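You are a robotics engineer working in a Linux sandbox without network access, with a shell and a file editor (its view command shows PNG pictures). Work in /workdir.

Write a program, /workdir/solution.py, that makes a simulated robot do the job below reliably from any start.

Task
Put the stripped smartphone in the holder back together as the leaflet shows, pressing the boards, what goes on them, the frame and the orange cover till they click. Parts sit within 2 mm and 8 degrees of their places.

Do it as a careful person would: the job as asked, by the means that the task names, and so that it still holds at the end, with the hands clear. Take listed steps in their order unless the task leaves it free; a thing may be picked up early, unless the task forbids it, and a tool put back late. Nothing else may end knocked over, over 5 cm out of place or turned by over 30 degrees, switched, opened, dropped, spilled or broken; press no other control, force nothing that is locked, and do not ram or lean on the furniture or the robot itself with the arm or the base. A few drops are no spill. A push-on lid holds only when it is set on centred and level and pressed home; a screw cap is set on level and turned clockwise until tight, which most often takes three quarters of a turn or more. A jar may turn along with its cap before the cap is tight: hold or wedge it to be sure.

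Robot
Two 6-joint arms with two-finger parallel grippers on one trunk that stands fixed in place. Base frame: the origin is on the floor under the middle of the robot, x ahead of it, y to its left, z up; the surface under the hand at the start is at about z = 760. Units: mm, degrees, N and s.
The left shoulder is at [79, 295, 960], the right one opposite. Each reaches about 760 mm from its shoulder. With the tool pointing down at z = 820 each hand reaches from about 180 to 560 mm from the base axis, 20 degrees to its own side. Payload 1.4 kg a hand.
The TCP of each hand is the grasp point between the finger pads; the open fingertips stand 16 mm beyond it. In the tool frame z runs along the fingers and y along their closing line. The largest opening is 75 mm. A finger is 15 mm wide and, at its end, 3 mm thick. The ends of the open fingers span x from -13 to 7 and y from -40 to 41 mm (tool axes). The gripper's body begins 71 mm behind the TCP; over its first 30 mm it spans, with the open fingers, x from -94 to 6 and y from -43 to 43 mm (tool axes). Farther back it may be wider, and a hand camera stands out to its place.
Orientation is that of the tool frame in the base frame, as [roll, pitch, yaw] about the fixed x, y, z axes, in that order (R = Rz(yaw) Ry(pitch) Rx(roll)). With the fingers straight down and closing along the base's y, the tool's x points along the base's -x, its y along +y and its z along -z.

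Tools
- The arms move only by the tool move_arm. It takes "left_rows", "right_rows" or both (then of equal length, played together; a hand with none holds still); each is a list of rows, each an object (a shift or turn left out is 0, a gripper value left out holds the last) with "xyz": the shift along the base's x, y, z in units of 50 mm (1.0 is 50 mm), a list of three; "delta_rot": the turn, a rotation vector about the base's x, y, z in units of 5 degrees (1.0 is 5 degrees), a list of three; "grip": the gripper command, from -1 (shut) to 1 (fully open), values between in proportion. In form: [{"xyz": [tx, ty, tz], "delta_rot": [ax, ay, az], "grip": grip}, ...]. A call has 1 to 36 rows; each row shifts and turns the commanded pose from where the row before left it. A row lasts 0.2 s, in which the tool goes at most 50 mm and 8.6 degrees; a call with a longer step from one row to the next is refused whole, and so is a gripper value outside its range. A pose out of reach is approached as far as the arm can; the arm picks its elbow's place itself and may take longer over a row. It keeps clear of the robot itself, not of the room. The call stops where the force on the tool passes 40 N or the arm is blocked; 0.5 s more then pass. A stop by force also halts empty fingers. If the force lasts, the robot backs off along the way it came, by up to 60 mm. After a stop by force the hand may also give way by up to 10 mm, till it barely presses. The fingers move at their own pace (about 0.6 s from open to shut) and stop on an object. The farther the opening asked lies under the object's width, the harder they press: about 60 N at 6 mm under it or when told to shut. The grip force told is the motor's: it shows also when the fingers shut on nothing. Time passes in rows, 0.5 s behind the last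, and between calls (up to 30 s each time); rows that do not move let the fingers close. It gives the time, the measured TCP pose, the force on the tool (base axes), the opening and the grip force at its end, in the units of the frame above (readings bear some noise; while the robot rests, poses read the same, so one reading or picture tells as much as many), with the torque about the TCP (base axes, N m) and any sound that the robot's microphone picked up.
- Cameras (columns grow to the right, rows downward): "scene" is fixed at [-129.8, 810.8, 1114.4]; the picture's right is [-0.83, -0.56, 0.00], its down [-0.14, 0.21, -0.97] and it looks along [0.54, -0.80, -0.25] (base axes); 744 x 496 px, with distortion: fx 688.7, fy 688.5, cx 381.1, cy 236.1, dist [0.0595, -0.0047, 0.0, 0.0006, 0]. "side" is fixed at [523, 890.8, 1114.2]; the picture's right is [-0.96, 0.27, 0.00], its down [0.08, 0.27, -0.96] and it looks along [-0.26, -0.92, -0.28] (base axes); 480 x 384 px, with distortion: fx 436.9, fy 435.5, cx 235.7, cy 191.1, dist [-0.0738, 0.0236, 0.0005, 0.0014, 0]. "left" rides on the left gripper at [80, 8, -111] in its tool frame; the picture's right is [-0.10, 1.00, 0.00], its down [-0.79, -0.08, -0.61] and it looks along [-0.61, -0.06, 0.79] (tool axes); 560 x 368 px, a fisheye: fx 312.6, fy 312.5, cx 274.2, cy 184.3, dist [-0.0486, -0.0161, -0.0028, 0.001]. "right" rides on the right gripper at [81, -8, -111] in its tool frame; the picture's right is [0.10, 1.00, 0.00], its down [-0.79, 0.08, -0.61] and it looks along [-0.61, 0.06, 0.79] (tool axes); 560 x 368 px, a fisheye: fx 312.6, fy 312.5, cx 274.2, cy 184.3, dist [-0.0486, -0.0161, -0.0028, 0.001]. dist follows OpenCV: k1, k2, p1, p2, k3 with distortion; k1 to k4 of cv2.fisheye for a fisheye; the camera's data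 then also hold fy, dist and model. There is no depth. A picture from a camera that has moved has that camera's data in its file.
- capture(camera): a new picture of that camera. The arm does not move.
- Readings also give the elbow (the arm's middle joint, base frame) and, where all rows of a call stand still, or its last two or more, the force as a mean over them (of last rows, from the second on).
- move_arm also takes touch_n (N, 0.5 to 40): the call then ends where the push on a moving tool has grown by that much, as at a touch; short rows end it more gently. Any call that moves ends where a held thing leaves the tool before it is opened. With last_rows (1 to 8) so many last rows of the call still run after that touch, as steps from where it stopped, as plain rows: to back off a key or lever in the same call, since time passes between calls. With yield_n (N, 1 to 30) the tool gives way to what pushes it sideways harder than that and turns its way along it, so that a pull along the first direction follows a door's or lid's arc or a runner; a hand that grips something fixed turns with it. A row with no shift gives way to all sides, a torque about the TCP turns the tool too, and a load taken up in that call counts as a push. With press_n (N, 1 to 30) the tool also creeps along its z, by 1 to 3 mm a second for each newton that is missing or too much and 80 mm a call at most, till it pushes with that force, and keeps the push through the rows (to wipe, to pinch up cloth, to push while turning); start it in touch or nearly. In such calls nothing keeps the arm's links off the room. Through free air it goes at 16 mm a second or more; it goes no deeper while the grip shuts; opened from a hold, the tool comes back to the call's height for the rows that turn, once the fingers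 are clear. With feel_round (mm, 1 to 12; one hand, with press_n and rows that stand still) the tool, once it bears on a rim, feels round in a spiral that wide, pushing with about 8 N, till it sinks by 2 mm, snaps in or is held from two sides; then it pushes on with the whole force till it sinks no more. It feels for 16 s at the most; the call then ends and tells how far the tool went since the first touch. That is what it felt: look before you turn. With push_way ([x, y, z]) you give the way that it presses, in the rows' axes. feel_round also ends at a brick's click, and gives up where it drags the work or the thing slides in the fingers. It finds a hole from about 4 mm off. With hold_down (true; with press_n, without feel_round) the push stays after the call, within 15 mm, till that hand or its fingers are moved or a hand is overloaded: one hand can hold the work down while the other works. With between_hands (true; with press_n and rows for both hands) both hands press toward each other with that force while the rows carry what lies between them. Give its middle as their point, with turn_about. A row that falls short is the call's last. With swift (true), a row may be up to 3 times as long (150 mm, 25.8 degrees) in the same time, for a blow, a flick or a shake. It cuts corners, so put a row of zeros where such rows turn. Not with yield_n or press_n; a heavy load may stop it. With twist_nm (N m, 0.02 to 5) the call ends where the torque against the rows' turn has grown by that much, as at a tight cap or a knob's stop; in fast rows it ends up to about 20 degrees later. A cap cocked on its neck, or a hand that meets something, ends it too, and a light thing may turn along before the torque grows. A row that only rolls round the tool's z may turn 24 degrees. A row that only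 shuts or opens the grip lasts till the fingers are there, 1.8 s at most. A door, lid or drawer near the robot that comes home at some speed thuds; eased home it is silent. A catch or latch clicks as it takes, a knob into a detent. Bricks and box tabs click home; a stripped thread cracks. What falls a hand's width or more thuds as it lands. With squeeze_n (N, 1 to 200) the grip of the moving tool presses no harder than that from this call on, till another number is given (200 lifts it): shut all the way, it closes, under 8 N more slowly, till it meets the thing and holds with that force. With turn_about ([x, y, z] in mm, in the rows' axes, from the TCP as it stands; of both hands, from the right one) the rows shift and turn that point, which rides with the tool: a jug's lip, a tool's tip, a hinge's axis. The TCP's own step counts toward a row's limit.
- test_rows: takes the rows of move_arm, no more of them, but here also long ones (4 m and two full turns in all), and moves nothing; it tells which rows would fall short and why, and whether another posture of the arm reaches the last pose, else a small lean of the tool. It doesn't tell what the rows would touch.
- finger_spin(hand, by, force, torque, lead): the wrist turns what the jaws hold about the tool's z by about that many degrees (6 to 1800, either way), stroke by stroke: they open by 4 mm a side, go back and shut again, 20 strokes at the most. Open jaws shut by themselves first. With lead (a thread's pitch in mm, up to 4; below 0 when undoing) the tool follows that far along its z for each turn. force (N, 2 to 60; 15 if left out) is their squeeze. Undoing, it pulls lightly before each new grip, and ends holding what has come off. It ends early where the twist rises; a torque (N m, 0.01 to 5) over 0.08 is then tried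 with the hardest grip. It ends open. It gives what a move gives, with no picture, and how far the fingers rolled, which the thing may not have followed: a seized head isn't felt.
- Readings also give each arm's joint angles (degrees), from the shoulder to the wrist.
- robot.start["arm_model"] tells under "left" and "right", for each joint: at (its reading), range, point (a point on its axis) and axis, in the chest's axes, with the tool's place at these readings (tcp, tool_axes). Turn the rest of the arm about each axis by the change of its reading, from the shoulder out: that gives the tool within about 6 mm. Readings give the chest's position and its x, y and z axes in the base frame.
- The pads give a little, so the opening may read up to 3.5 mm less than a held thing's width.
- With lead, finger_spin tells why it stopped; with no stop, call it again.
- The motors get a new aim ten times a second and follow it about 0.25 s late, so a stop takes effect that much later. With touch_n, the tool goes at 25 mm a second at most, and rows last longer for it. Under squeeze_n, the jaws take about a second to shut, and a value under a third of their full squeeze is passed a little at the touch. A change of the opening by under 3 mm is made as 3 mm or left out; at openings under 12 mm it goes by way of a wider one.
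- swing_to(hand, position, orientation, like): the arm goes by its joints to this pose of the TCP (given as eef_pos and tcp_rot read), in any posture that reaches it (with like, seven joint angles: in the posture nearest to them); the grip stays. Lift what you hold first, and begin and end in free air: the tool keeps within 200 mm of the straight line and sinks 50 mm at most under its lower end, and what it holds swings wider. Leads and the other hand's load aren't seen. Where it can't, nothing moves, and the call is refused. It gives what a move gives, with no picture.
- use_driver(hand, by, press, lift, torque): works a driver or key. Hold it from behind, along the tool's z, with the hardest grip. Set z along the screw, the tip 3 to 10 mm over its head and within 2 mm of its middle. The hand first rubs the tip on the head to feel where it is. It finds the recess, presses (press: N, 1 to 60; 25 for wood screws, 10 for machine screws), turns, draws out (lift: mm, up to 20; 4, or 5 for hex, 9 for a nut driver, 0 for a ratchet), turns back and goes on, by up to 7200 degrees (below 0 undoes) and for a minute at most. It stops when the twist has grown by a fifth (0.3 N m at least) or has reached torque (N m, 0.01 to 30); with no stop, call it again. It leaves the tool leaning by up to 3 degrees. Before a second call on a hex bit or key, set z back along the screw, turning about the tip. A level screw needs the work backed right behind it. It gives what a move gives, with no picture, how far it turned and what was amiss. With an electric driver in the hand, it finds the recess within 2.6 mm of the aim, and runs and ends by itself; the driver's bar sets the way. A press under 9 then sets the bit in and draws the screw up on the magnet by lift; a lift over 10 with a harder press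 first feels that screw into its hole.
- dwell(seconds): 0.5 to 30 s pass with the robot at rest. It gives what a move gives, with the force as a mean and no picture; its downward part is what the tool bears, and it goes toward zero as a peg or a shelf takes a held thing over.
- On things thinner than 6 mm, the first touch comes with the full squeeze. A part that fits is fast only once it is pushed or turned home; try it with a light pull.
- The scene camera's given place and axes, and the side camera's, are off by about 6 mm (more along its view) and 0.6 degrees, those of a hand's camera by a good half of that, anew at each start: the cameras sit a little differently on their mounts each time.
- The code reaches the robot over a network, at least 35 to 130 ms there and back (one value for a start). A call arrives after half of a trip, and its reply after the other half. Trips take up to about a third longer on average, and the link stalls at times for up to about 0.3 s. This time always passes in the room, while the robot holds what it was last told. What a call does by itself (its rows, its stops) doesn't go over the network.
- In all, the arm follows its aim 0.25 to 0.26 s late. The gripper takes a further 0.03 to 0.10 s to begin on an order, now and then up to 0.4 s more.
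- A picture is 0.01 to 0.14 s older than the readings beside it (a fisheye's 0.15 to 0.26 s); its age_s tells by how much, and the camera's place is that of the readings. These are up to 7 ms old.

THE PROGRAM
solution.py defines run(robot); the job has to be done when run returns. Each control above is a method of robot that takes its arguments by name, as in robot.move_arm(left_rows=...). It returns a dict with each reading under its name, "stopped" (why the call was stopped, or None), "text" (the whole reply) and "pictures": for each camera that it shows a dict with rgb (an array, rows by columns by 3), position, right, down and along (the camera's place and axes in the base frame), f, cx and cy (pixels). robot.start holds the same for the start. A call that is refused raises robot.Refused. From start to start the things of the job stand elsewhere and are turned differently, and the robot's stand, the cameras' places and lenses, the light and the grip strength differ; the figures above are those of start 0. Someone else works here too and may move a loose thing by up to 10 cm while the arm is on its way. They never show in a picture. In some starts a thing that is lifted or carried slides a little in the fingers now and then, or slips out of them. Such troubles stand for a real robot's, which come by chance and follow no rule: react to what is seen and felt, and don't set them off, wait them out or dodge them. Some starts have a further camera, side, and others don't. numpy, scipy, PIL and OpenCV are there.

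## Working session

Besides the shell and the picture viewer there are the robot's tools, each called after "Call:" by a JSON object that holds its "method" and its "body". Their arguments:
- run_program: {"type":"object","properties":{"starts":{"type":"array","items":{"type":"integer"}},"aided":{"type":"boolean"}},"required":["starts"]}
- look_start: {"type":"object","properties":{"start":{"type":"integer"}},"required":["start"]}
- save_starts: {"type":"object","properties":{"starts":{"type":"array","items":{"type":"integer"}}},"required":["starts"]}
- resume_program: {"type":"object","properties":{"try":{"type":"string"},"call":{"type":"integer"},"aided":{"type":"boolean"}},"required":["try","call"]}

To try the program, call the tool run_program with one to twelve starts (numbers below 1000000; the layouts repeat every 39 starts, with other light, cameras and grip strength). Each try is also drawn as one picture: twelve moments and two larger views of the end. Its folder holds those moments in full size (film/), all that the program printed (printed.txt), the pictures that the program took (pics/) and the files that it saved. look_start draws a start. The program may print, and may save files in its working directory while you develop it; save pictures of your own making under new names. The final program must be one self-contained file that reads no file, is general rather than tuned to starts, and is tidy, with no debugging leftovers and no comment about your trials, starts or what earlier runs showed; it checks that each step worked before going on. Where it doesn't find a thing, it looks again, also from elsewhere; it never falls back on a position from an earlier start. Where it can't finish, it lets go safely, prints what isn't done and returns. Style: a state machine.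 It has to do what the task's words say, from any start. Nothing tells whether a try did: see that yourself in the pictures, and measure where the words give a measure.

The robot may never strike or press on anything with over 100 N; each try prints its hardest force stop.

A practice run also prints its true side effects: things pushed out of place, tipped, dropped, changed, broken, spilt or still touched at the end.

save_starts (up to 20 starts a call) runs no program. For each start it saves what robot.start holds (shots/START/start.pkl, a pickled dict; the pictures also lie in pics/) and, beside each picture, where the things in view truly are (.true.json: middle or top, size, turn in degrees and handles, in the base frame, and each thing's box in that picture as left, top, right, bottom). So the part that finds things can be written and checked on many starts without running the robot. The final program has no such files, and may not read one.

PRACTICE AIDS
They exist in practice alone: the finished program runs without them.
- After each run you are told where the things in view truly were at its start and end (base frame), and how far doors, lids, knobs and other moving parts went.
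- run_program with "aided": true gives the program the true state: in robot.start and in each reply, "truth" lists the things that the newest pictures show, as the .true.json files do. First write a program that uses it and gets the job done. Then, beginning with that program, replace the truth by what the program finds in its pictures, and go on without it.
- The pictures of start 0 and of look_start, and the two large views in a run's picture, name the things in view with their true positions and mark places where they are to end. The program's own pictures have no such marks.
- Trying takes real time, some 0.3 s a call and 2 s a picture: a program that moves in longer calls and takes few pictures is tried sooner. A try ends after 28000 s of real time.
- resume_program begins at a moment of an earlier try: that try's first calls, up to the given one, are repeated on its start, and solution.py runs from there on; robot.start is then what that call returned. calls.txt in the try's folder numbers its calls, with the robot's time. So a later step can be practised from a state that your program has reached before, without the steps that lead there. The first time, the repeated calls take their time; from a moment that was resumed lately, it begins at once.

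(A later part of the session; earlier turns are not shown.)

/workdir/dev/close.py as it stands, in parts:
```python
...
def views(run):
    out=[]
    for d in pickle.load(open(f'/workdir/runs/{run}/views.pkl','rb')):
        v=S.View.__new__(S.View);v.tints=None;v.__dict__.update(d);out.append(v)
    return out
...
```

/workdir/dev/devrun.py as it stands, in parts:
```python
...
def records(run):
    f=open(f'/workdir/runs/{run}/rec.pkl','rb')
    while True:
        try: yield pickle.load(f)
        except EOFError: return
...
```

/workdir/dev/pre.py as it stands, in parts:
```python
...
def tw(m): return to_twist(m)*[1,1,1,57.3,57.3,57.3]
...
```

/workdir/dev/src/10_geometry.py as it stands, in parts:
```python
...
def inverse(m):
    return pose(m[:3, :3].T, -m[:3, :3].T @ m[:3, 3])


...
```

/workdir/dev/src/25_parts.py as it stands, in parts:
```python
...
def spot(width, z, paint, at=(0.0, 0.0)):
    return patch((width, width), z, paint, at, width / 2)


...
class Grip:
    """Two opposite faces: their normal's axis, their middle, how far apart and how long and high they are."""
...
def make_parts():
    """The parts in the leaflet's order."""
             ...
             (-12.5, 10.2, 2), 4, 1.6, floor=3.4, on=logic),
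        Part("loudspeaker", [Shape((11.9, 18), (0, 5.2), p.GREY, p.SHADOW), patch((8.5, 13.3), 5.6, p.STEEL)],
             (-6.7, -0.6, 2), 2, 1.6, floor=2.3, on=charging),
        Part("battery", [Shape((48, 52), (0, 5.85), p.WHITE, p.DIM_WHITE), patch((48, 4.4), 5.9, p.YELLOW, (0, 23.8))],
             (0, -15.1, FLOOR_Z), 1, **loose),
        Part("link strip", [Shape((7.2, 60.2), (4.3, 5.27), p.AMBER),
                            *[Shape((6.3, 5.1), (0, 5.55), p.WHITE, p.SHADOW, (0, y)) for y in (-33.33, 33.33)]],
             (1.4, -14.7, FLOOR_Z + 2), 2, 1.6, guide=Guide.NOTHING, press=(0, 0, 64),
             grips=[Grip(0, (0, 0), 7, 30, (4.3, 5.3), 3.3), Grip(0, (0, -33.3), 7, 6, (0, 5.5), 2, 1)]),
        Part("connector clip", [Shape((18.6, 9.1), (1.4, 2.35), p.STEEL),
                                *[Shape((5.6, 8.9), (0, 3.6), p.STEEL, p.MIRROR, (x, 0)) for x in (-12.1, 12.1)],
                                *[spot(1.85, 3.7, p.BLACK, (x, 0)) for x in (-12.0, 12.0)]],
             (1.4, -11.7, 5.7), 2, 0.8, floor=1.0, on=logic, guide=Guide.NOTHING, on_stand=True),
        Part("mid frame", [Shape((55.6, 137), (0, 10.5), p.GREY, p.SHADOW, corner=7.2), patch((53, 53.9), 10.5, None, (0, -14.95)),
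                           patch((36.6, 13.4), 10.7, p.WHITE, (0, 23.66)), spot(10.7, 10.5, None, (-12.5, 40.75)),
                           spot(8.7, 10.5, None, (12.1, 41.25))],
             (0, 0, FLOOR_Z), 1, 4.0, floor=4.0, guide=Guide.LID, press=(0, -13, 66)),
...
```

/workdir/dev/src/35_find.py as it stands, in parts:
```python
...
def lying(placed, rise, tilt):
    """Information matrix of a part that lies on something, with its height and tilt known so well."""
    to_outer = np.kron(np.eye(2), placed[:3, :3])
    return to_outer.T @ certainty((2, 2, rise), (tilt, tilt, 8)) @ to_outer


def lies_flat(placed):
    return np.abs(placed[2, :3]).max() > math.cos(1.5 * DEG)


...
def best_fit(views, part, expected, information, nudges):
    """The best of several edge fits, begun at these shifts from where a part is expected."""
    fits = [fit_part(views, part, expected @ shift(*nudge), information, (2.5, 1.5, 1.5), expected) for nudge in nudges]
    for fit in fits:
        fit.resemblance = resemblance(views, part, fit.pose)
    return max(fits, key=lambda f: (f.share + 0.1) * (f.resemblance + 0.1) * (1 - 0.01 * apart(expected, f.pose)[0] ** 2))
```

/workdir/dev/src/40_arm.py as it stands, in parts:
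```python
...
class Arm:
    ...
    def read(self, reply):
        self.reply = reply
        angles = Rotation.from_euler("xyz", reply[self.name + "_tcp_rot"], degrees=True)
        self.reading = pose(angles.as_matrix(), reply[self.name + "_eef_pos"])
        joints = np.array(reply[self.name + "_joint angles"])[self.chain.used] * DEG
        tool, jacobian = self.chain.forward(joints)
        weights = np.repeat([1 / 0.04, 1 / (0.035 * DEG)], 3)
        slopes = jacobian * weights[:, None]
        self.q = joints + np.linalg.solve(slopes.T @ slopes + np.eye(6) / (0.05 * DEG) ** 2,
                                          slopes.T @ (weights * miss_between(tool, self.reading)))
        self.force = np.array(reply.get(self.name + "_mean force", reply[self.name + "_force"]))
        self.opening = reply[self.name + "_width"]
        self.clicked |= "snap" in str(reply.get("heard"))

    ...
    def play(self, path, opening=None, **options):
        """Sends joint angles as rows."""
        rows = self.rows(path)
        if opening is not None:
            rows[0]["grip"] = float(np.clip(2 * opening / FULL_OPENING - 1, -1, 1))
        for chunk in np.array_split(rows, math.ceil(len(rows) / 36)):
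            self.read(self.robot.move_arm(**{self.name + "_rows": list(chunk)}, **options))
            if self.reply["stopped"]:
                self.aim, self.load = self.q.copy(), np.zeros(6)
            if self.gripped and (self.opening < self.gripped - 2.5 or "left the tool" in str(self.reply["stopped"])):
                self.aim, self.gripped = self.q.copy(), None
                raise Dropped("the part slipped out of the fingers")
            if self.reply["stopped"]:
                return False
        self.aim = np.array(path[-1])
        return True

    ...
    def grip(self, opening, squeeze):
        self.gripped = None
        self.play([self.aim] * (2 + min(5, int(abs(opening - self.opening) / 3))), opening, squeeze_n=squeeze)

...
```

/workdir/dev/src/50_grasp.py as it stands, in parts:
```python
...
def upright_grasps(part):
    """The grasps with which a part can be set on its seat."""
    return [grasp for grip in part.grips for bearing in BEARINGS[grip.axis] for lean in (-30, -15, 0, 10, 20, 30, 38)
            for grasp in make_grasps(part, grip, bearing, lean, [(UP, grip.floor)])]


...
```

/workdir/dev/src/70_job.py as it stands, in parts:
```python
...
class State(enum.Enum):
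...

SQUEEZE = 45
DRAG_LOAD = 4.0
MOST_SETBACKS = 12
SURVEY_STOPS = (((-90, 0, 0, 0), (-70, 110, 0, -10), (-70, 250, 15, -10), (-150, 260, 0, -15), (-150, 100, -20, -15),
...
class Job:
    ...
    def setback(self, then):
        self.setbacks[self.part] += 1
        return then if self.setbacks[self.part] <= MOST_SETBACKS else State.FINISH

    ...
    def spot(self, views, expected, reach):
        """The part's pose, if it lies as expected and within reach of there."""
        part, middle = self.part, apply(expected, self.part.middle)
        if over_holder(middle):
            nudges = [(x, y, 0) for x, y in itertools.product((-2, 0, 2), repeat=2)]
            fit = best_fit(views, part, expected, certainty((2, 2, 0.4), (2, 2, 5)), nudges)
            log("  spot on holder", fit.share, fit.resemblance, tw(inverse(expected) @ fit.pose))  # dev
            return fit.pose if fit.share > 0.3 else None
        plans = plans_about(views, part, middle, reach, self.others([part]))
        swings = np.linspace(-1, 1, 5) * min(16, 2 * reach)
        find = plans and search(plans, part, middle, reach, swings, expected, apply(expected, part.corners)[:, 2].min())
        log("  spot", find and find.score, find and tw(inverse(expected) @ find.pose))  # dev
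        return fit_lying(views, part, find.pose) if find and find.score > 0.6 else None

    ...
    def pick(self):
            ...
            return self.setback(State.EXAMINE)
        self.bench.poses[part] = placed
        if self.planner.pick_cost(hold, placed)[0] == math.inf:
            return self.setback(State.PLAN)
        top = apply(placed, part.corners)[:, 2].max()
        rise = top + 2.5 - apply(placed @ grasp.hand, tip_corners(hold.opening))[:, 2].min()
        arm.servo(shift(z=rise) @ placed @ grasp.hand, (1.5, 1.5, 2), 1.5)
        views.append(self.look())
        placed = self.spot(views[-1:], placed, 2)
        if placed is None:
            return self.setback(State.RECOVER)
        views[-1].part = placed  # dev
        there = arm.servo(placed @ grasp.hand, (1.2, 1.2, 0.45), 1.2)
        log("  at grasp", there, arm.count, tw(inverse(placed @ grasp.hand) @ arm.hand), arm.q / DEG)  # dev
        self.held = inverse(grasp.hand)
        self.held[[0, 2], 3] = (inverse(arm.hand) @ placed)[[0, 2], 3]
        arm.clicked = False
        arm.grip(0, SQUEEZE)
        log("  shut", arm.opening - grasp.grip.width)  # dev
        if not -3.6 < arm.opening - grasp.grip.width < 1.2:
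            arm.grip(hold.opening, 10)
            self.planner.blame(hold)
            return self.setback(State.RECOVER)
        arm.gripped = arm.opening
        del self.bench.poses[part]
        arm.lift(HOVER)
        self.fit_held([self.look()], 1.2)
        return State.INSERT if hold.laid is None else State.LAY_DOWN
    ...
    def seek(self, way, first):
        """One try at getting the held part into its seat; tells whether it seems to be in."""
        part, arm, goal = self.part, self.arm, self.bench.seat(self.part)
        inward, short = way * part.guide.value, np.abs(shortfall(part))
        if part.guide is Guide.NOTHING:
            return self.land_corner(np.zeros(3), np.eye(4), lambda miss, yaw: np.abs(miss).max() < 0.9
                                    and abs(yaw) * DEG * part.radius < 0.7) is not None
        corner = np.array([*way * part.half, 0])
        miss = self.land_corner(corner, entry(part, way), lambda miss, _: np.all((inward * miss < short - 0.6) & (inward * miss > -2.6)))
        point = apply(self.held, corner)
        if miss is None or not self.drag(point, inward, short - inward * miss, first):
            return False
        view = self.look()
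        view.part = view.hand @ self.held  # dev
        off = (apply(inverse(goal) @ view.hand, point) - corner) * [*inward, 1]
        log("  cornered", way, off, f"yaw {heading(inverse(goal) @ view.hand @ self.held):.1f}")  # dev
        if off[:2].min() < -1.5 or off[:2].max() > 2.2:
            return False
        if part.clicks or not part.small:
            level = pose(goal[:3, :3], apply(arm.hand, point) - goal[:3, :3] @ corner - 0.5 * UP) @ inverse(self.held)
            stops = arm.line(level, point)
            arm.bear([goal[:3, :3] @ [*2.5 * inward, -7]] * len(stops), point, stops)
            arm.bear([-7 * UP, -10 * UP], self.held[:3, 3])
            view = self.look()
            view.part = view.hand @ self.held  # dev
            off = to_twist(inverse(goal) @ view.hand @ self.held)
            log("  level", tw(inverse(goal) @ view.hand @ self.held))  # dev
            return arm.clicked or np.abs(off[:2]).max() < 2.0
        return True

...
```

View /tmp/a.png

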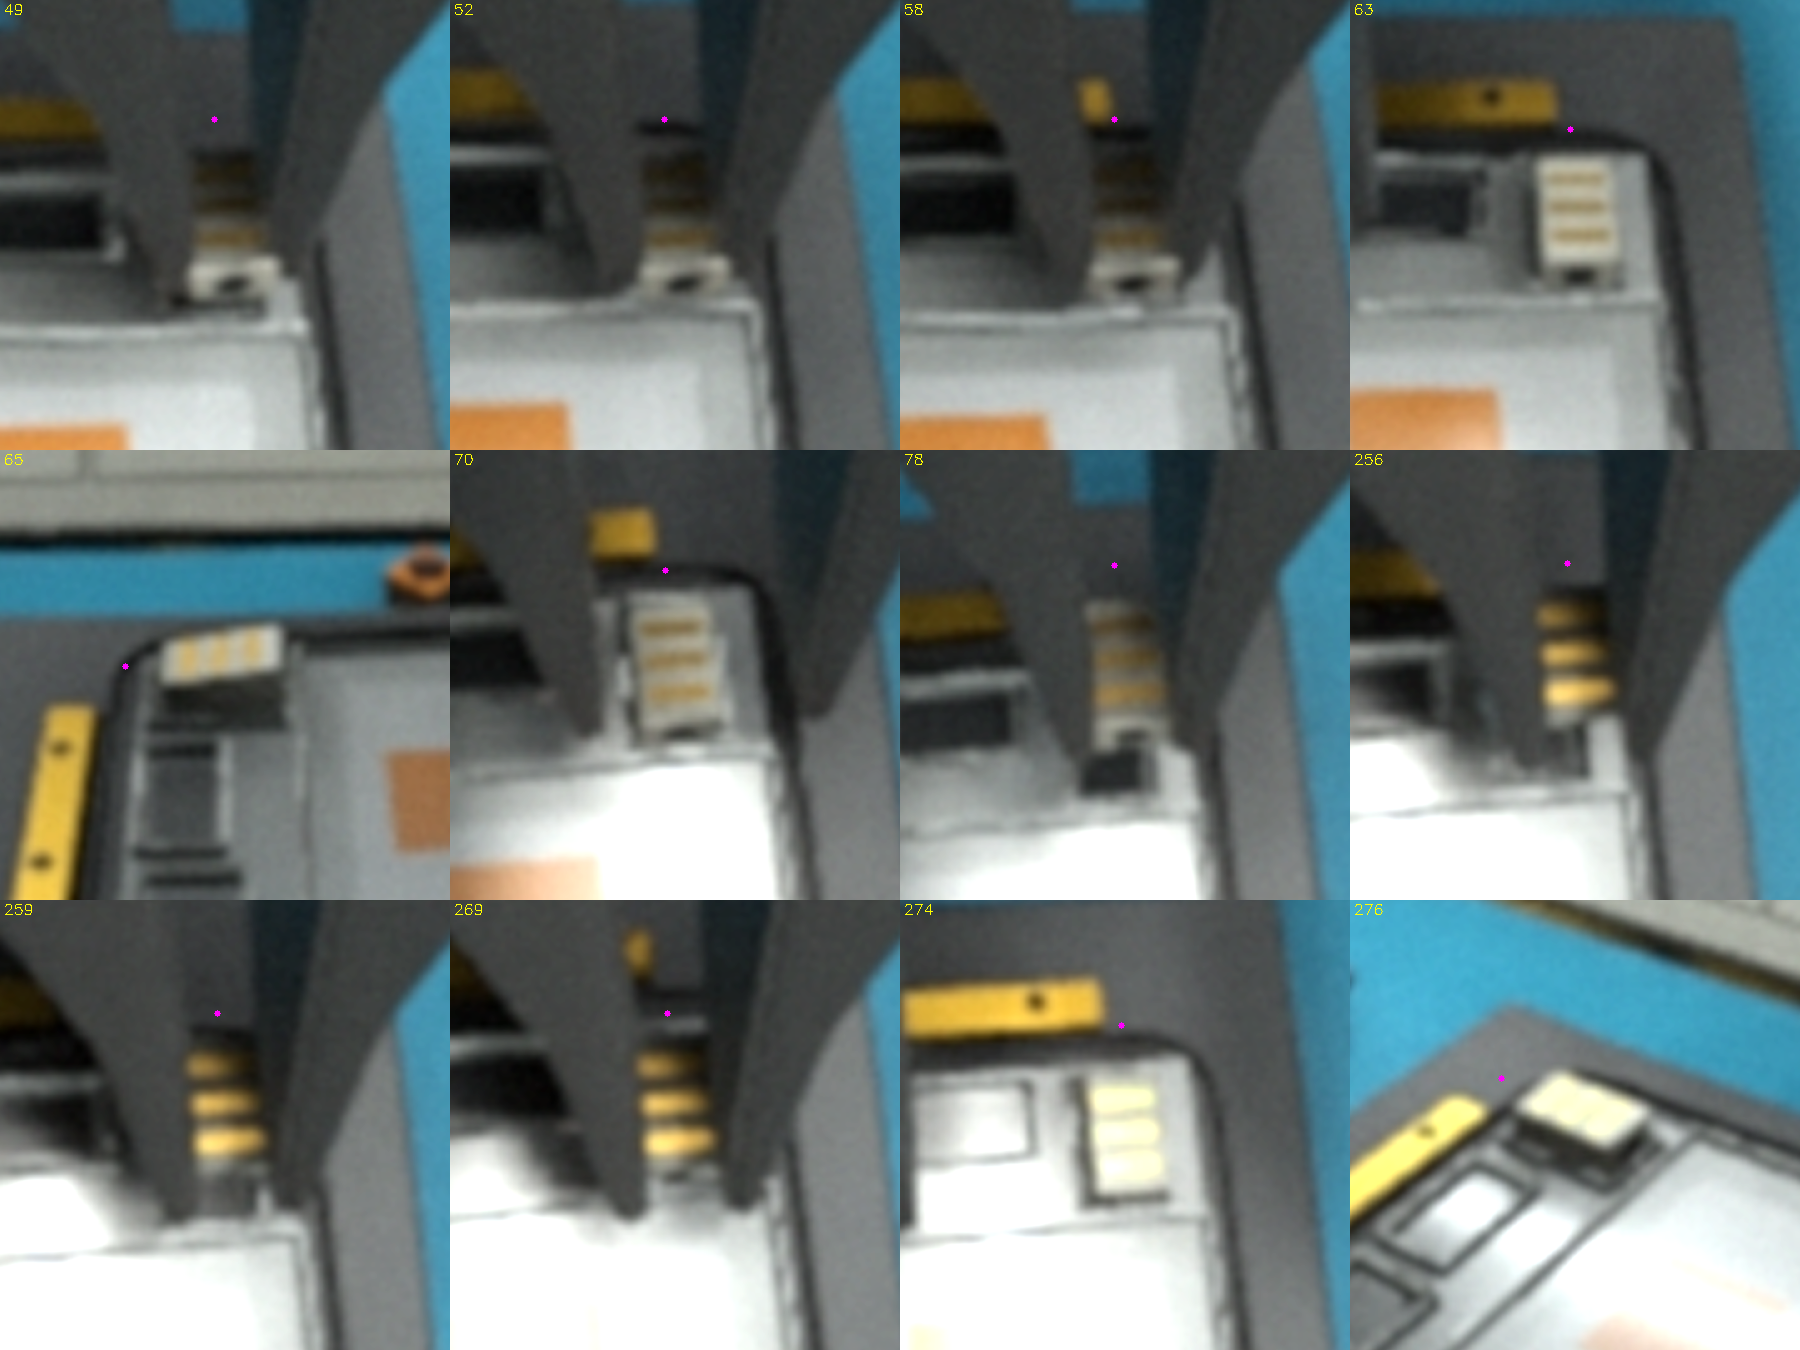

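```bash
cd /workdir/dev; cat > ed.py <<'EOF'
def sub(f,a,b):
    import glob
    f=glob.glob(f'/workdir/dev/src/{f}*')[0];s=open(f).read();assert s.count(a)==1,(f,s.count(a),a);open(f,'w').write(s.replace(a,b))
def cut(f,a,b,new=''):
    """replace from marker a up to (not including) marker b"""
    import glob
    f=glob.glob(f'/workdir/dev/src/{f}*')[0];s=open(f).read();assert s.count(a)==1,(f,s.count(a),a);i=s.index(a);j=s.index(b,i+1) if b else len(s);open(f,'w').write(s[:i]+new+s[j:])
EOF
python3 - <<'EOF'
from ed import *
sub('40','''        self.opening = reply[self.name + "_width"]
''','''        self.opening, self.squeeze = reply[self.name + "_width"], reply[self.name + "_grasp_force"]
''')
sub('40','''(self.opening < self.gripped - 2.5 or "left''','''(self.opening < self.gripped - 2.5 or self.squeeze < 8 or "left''')
sub('70','''if not -3.6 < arm.opening - grasp.grip.width < 1.2:''','''if arm.reply["stopped"] or arm.squeeze < 15 or not -3.6 < arm.opening - grasp.grip.width < 1.2:''')
sub('70','''        placed = self.spot(views[-1:], placed, 2)
        if placed is None:
            return self.setback(State.RECOVER)
''','''        fit = best_fit(views[-1:], part, placed, lying(placed, 0.03, 0.05 if lies_flat(placed) else 2), NUDGES[:5] * 0.6)
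        log(f"  near share {fit.share:.2f} like {fit.resemblance:.2f}", tw(inverse(placed) @ fit.pose))  # dev
        placed = fit.pose
''')
sub('70','''SQUEEZE = 45
''','''SQUEEZE = 45
NUDGES = np.array([(0, 0, 0), (2, 0, 0), (-2, 0, 0), (0, 2, 0), (0, -2, 0), (2, 2, 0), (2, -2, 0), (-2, 2, 0), (-2, -2, 0)], float)
''')
sub('25','''grips=[Grip(0, (0, 0), 7, 30, (4.3, 5.3), 3.3), Grip(0, (0, -33.3), 7, 6, (0, 5.5), 2, 1)]''','''grips=[Grip(0, (0, 0), 7, 30, (4.3, 5.3), 3.6)]''')
sub('70','np.abs(miss).max() < 0.9\n','np.abs(miss).max() < 1.3\n')
sub('70','find.score > 0.6','find.score > 0.3')
EOF
python3 - <<'EOF'
from pre import *
for run in ('023_start44','023_start47','023_start46'):
  R=list(devrun.records(run))
  for n,(name,kw,r) in enumerate(R):
    if name=='move_arm' and r.get('stopped'):
        h='left' if 'left_rows' in kw else 'right';print(run,n,r['t'],len(kw[h+'_rows']),kw[h+'_rows'][0].get('grip'),r['stopped'][:60],r[h+'_width'],r[h+'_grasp_force'],r[h+'_force'],R[n-1][2].get(h+'_force'),r[h+'_eef_pos'],R[n-1][2].get(h+'_eef_pos'))
for p in make_parts(): print(p.name,len(upright_grasps(p)))
EOF
./lg 023_start44 "PLAN char" | grep -v "found\|held share\| q \|spot \|dragged" | head -60 | cut -c1-140; ./lg 023_start67 "PLAN batt" | cut -c1-170
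```

```text
023_start44 66 86.1 6 None stopped in row 6 (right hand): the arm was blocked; the comm 5.8 55.5 [0.4, 0.6, 3.1] None [558.3, -68.7, 806.9] None
023_start44 140 175.8 6 None stopped in row 6 (left hand): the arm was blocked; the comma 49.0 39.9 [-2.2, 0.2, 1.9] None [559.5, 22.0, 808.7] None
023_start44 193 259.1 3 None stopped in row 3 (right hand): the force on the tool passed  16.0 0.1 [-0.1, -0.2, -0.6] None [392.1, -138.0, 784.9] None
023_start44 306 401.0 4 None stopped in row 4 (right hand): the arm was blocked (hand on  6.1 52.8 [-4.3, 0.4, 2.0] [-1.0, 1.2, 20.4] [560.1, -63.5, 807.1] [556.6, -70.6, 799.2]
023_start44 333 444.9 8 None stopped in row 8 (right hand): the arm was blocked (hand on  6.1 57.5 [-0.3, 0.7, 2.2] None [561.8, -58.3, 809.5] None
023_start44 369 505.8 8 None stopped in row 8 (right hand): the arm was blocked (hand on  5.8 55.6 [-2.0, 0.1, 2.0] None [561.6, -61.2, 808.3] None
023_start44 406 567.3 4 None stopped in row 4 (right hand): the arm was blocked (hand on  6.1 55.5 [-9.4, -1.8, 2.4] [-2.6, -0.8, 21.2] [561.3, -57.3, 808.5] [559.1, -61.0, 801.5]
023_start44 441 627.3 8 None stopped in row 8 (right hand): the arm was blocked (hand on  6.1 53.1 [-2.8, -0.4, 1.3] None [561.8, -60.0, 808.5] None
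023_start44 483 694.5 4 None stopped in row 4 (right hand): the arm was blocked (hand on  5.8 56.0 [-11.4, -2.5, 1.7] [-0.8, 0.2, 22.0] [561.6, -58.6, 808.1] [560.1, -63.2, 800.0]
023_start44 524 766.3 4 None stopped in row 4 (right hand): the arm was blocked; the comm 6.1 52.9 [-4.7, -0.9, 3.5] [-2.8, 1.6, 21.7] [560.1, -59.2, 808.0] [557.8, -65.0, 800.0]
023_start44 560 820.6 8 None stopped in row 8 (right hand): the arm was blocked; the comm 6.1 54.8 [-0.1, 0.2, 1.9] None [561.6, -60.0, 810.0] None
023_start44 604 891.5 4 None stopped in row 4 (right hand): the arm was blocked (hand on  6.1 54.9 [-10.3, -2.2, 1.6] [3.2, 1.5, 22.0] [561.7, -58.7, 808.0] [560.1, -63.9, 800.0]
023_start47 439 585.8 6 -1.0 stopped in row 1 (left hand): the force on the tool passed i 0.0 46.1 [1.8, -1.5, 2.3] [2.2, -0.8, -0.3] [577.0, 145.8, 809.7] [576.8, 147.4, 804.6]
023_start46 297 384.6 7 -1.0 stopped in row 1 (right hand): the force on the tool passed  8.2 0.0 [2.8, 1.3, -0.6] [0.4, -0.3, -0.2] [338.6, 59.8, 796.7] [337.3, 59.0, 792.9]
headphone module 136
selfie camera 132
earpiece 106
vibration motor 136
charging board 120
logic board 180
sim reader 128
shield can 104
wide camera 136
main camera 136
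loudspeaker 128
battery 108
link strip 40
connector clip 122
mid frame 66
rear cover 66
== PLAN charging board t 40.2
 hold ('right', 1, 0, 3) -2.1 (6.75, -7.9) False
== PICK charging board t 40.2
 at grasp True 3 [-0.45 0.15 -0.2 0.39 -0.13 0.25] [16.43 54.97 68.74 26.86 97.4 16.43]
 shut -1.2
== INSERT charging board t 56.2
 landed 9 [-0.1 -0.46 3.92] -> [-1.13 0.32 -0.67] yaw 0.2
 cornered [1. 1.] [1.23 -0.04 -0.64] yaw 0.3
 level [1.2 -0.09 -0.17 -0.92 -0.19 0.17]
TROUBLE the right hand met something stopped in row 6 (right hand): the arm was blocked; the commanded pose is now the measured one
== RECOVER charging board t 86.1
 opened 2.5
== CHECK charging board t 90.5
 check share 0.74 like 0.70 [-0.89 -0.14 0.28 1.09 1.58 1. ]
== PLAN logic board t 96.0
 hold ('left', 0, 90, -3) -3.3 (0, 0.1) False
== PICK logic board t 96.0
 at grasp True 4 [-0.08 0.3 -0.44 0.19 0.15 0.12] [5.28 68.53 50.75 56.37 58.84 97.93]
 shut -1.0
== INSERT logic board t 120.5
 landed 6 [-0.17 -0.4 4.14] -> [0.53 -1.18 0.3 ] yaw -0.1
 cornered [-1. 1.] [-0.82 -2.79 0.11] yaw -0.4
 landed 9 [0.35 -0.17 4.21] -> [0.65 -1.69 0.49] yaw -0.1
 cornered [-1. -1.] [0.24 0.52 0.21] yaw -0.4
 level [-0.09 -0.74 1.59 0.49 -0.89 -0.2 ]
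TROUBLE the left hand met something stopped in row 6 (left hand): the arm was blocked; the commanded pose is now the measured one
== RECOVER logic board t 175.8
 opened 2.0
== CHECK logic board t 180.7
 check share 0.59 like 0.68 [-0.17 -0.06 -0.17 -0.2 0.1 -0.33]
== PLAN battery t 188.7
 hold ('right', 0, -90, -3) -3.6 (0, 0) False
== PICK battery t 188.7
 at grasp True 4 [0.02 0. -0.38 0.43 0.04 0.13] [32.31 34.44 119.34 26.92 118.57 -84.46]
 shut -1.1
== INSERT battery t 212.1
 landed 1 [0.68 -0.13 4.75] -> [2.28 0.29 1.92] yaw -0.1
 cornered [-1. -1.] [0.45 0.3 -0.34] yaw 0.0
 level [-0.47 -0.27 0.84 0.9 -0.03 -0.04]
 opened 2.7
== CHECK battery t 242.6
 check share 0.67 like 0.86 [-1.24 -1.18 1.15 -0.22 -0.86 -0.58]
== PLAN link strip t 250.6
 hold ('right', 0, 90, 4) 1.8 (0, -33.3) False
== PICK link strip t 250.6
TROUBLE the right hand met something stopped in row 3 (right hand): the force on the tool passed its limit at 40 N (the readings are from af
== RECOVER link strip t 259.1
== EXAMINE link strip t 260.9
 examined 1.47 0.0 [-129.14 -122.36 3.01 -5.25 -2.75 102.63]
== PLAN link strip t 267.4
 hold ('right', 0, 90, 4) 1.8 (0, -33.3) False
== PICK link strip t 267.4
 at grasp True 3 [0.93 0.05 -0.24 0.03 0.14 -0.06] [29.13 20.51 137.93 -15.92 100.3 12.85]
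 shut -0.9
== INSERT link strip t 283.6
 landed 7 [-0.73 -0.2 2.63] -> [-1.11 2.41 1.07] yaw 0.1
 landed 4 [0.48 -1.05 3.93] -> [-0.89 1.2 0.77] yaw 0.1
 landed 4 [1.38 -1.42 3.79] -> [-0.14 1.47 0.97] yaw 0.1
 landed 2 [0.55 0.07 3.32] -> [-0.35 1.65 0.71] yaw 0.2
 landed 10 [-0.15 -1.54 4.97] -> [-0.38 1.82 0.55] yaw 0.3
== PLAN battery t 224.0
 hold ('left', 0, 90, 0) -6.0 (0, 0) False
== PICK battery t 224.0
 spot 2.85 [2.05 0.67 0. 0. 0. 0. ]
 spot 2.51 [0. 0. -0. 0. 0. 0.]
 at grasp True 8 [-0.71 -0.82 -0.52 -0.24 -0.18 -0.06] [54.95 37.95 99.64 42.7 89.51 14.82]
 shut -1.3
 held share 0.90 like 0.76 [-0.02 -0.43 -0.13 -0.76 -0.03 -0.04]
== INSERT battery t 247.6
Traceback (most recent call last):
 File "/workdir/dev/aid.py", line 22, in go
 try: job.run()
 ~~~~~~~^^
 File "/workdir/dev/src/70_job.py", line 39, in run
 state = getattr(self, state.name.lower())()
 File "/workdir/dev/src/70_job.py", line 355, in insert
 arm.travel(arm.joints_for(shift(z=part.rim + 10) @ goal @ hold.grasp.hand))
 ~~~~~~~~~~^^^^^^^^^^^^^^^^^^^^^^^^^^^^^^^^^^^^^^^^^^^^^^^^^^^^^^^^^^^^^^^^^
 File "/workdir/dev/src/40_arm.py", line 306, in travel
 path = self.ramp(self.route(end))
 ~~~~~~~~~~^^^^^
 File "/workdir/dev/src/40_arm.py", line 258, in route
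 out, back = [self.aim] + self.above(self.aim), [end] + self.above(end)
 ~~~~~~~~~~^^^^^
 File "/workdir/dev/src/40_arm.py", line 235, in above
 hand, postures = self.hand_at(q), []
 ~~~~~~~~~~~~^^^
 File "/workdir/dev/src/40_arm.py", line 132, in hand_at
 tool = self.chain.forward(q + self.slack(q, state))[0]
 ~~~~~~~~~~^^^^^^^^^^
 File "/workdir/dev/src/40_arm.py", line 126, in slack
 slack[1:4] += state[self.SAG] * [math.sin(q[1]) + math.sin(q[1] + q[2]) - 1.5,
 ~^^^
TypeError: 'NoneType' object is not subscriptable

END t 247.6.27 setbacks {}
```

```bash
cd /workdir; wc -l dev/src/*; cat solution.py; cat dev/aid.py
```

```text
   104 dev/src/10_geometry.py
   106 dev/src/20_shapes.py
   227 dev/src/25_parts.py
   203 dev/src/30_view.py
   254 dev/src/35_find.py
   399 dev/src/40_arm.py
   107 dev/src/50_grasp.py
   254 dev/src/60_plan.py
   436 dev/src/70_job.py
  2090 total
import sys; sys.path.insert(0,'/workdir/dev')
import aid
def run(robot):
    aid.S.DEV_CHECK=True
    s=aid.devrun.startno()%39
    if s in(1,5,9,10,23,28): aid.go(robot,only='charging logic battery link connector mid rear'.split(),limit=900)
    else: aid.go(robot,only='headphone selfie earpiece vibration charging logic sim shield wide main loudspeaker'.split(),limit=900)
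"""dev: Job with a chosen subset of parts and true poses in place of the first survey"""
from pre import *
from t_plan import true_pose
import traceback
class Aided(Job):
    only=None;cheat=True;limit=2400
    @property
    def due(s):
        if s.robot.t>s.limit: return None
        return next((p for p in s.bench.parts if p not in s.bench.seated and (s.only is None or p.name.split()[0] in s.only)),None)
    def survey(s):
        if s.surveys or not s.cheat: return Job.survey(s)
        s.surveys=1;TR=truth(devrun.startno())
        for p in s.bench.parts:
            q,tilt=true_pose(p,TR)
            if tilt>60: q=resting(p,q@turn('x',90 if tilt<130 else 180),q[:2,3],q[2,3])
            elif tilt>2: q=resting(p,q,q[:2,3],None)
            s.bench.note(p,q)
        return State.NEXT
def go(robot,**kw):
    job=Aided(devrun.Rec(robot));job.__dict__.update(kw)
    try: job.run()
    except Exception: P(traceback.format_exc());print('CRASH',traceback.format_exc()[-300:])
    P('END t',job.robot.t,'cpu',time.process_time(),'setbacks',{p and p.name:n for p,n in job.setbacks.items() if n});flush()
```

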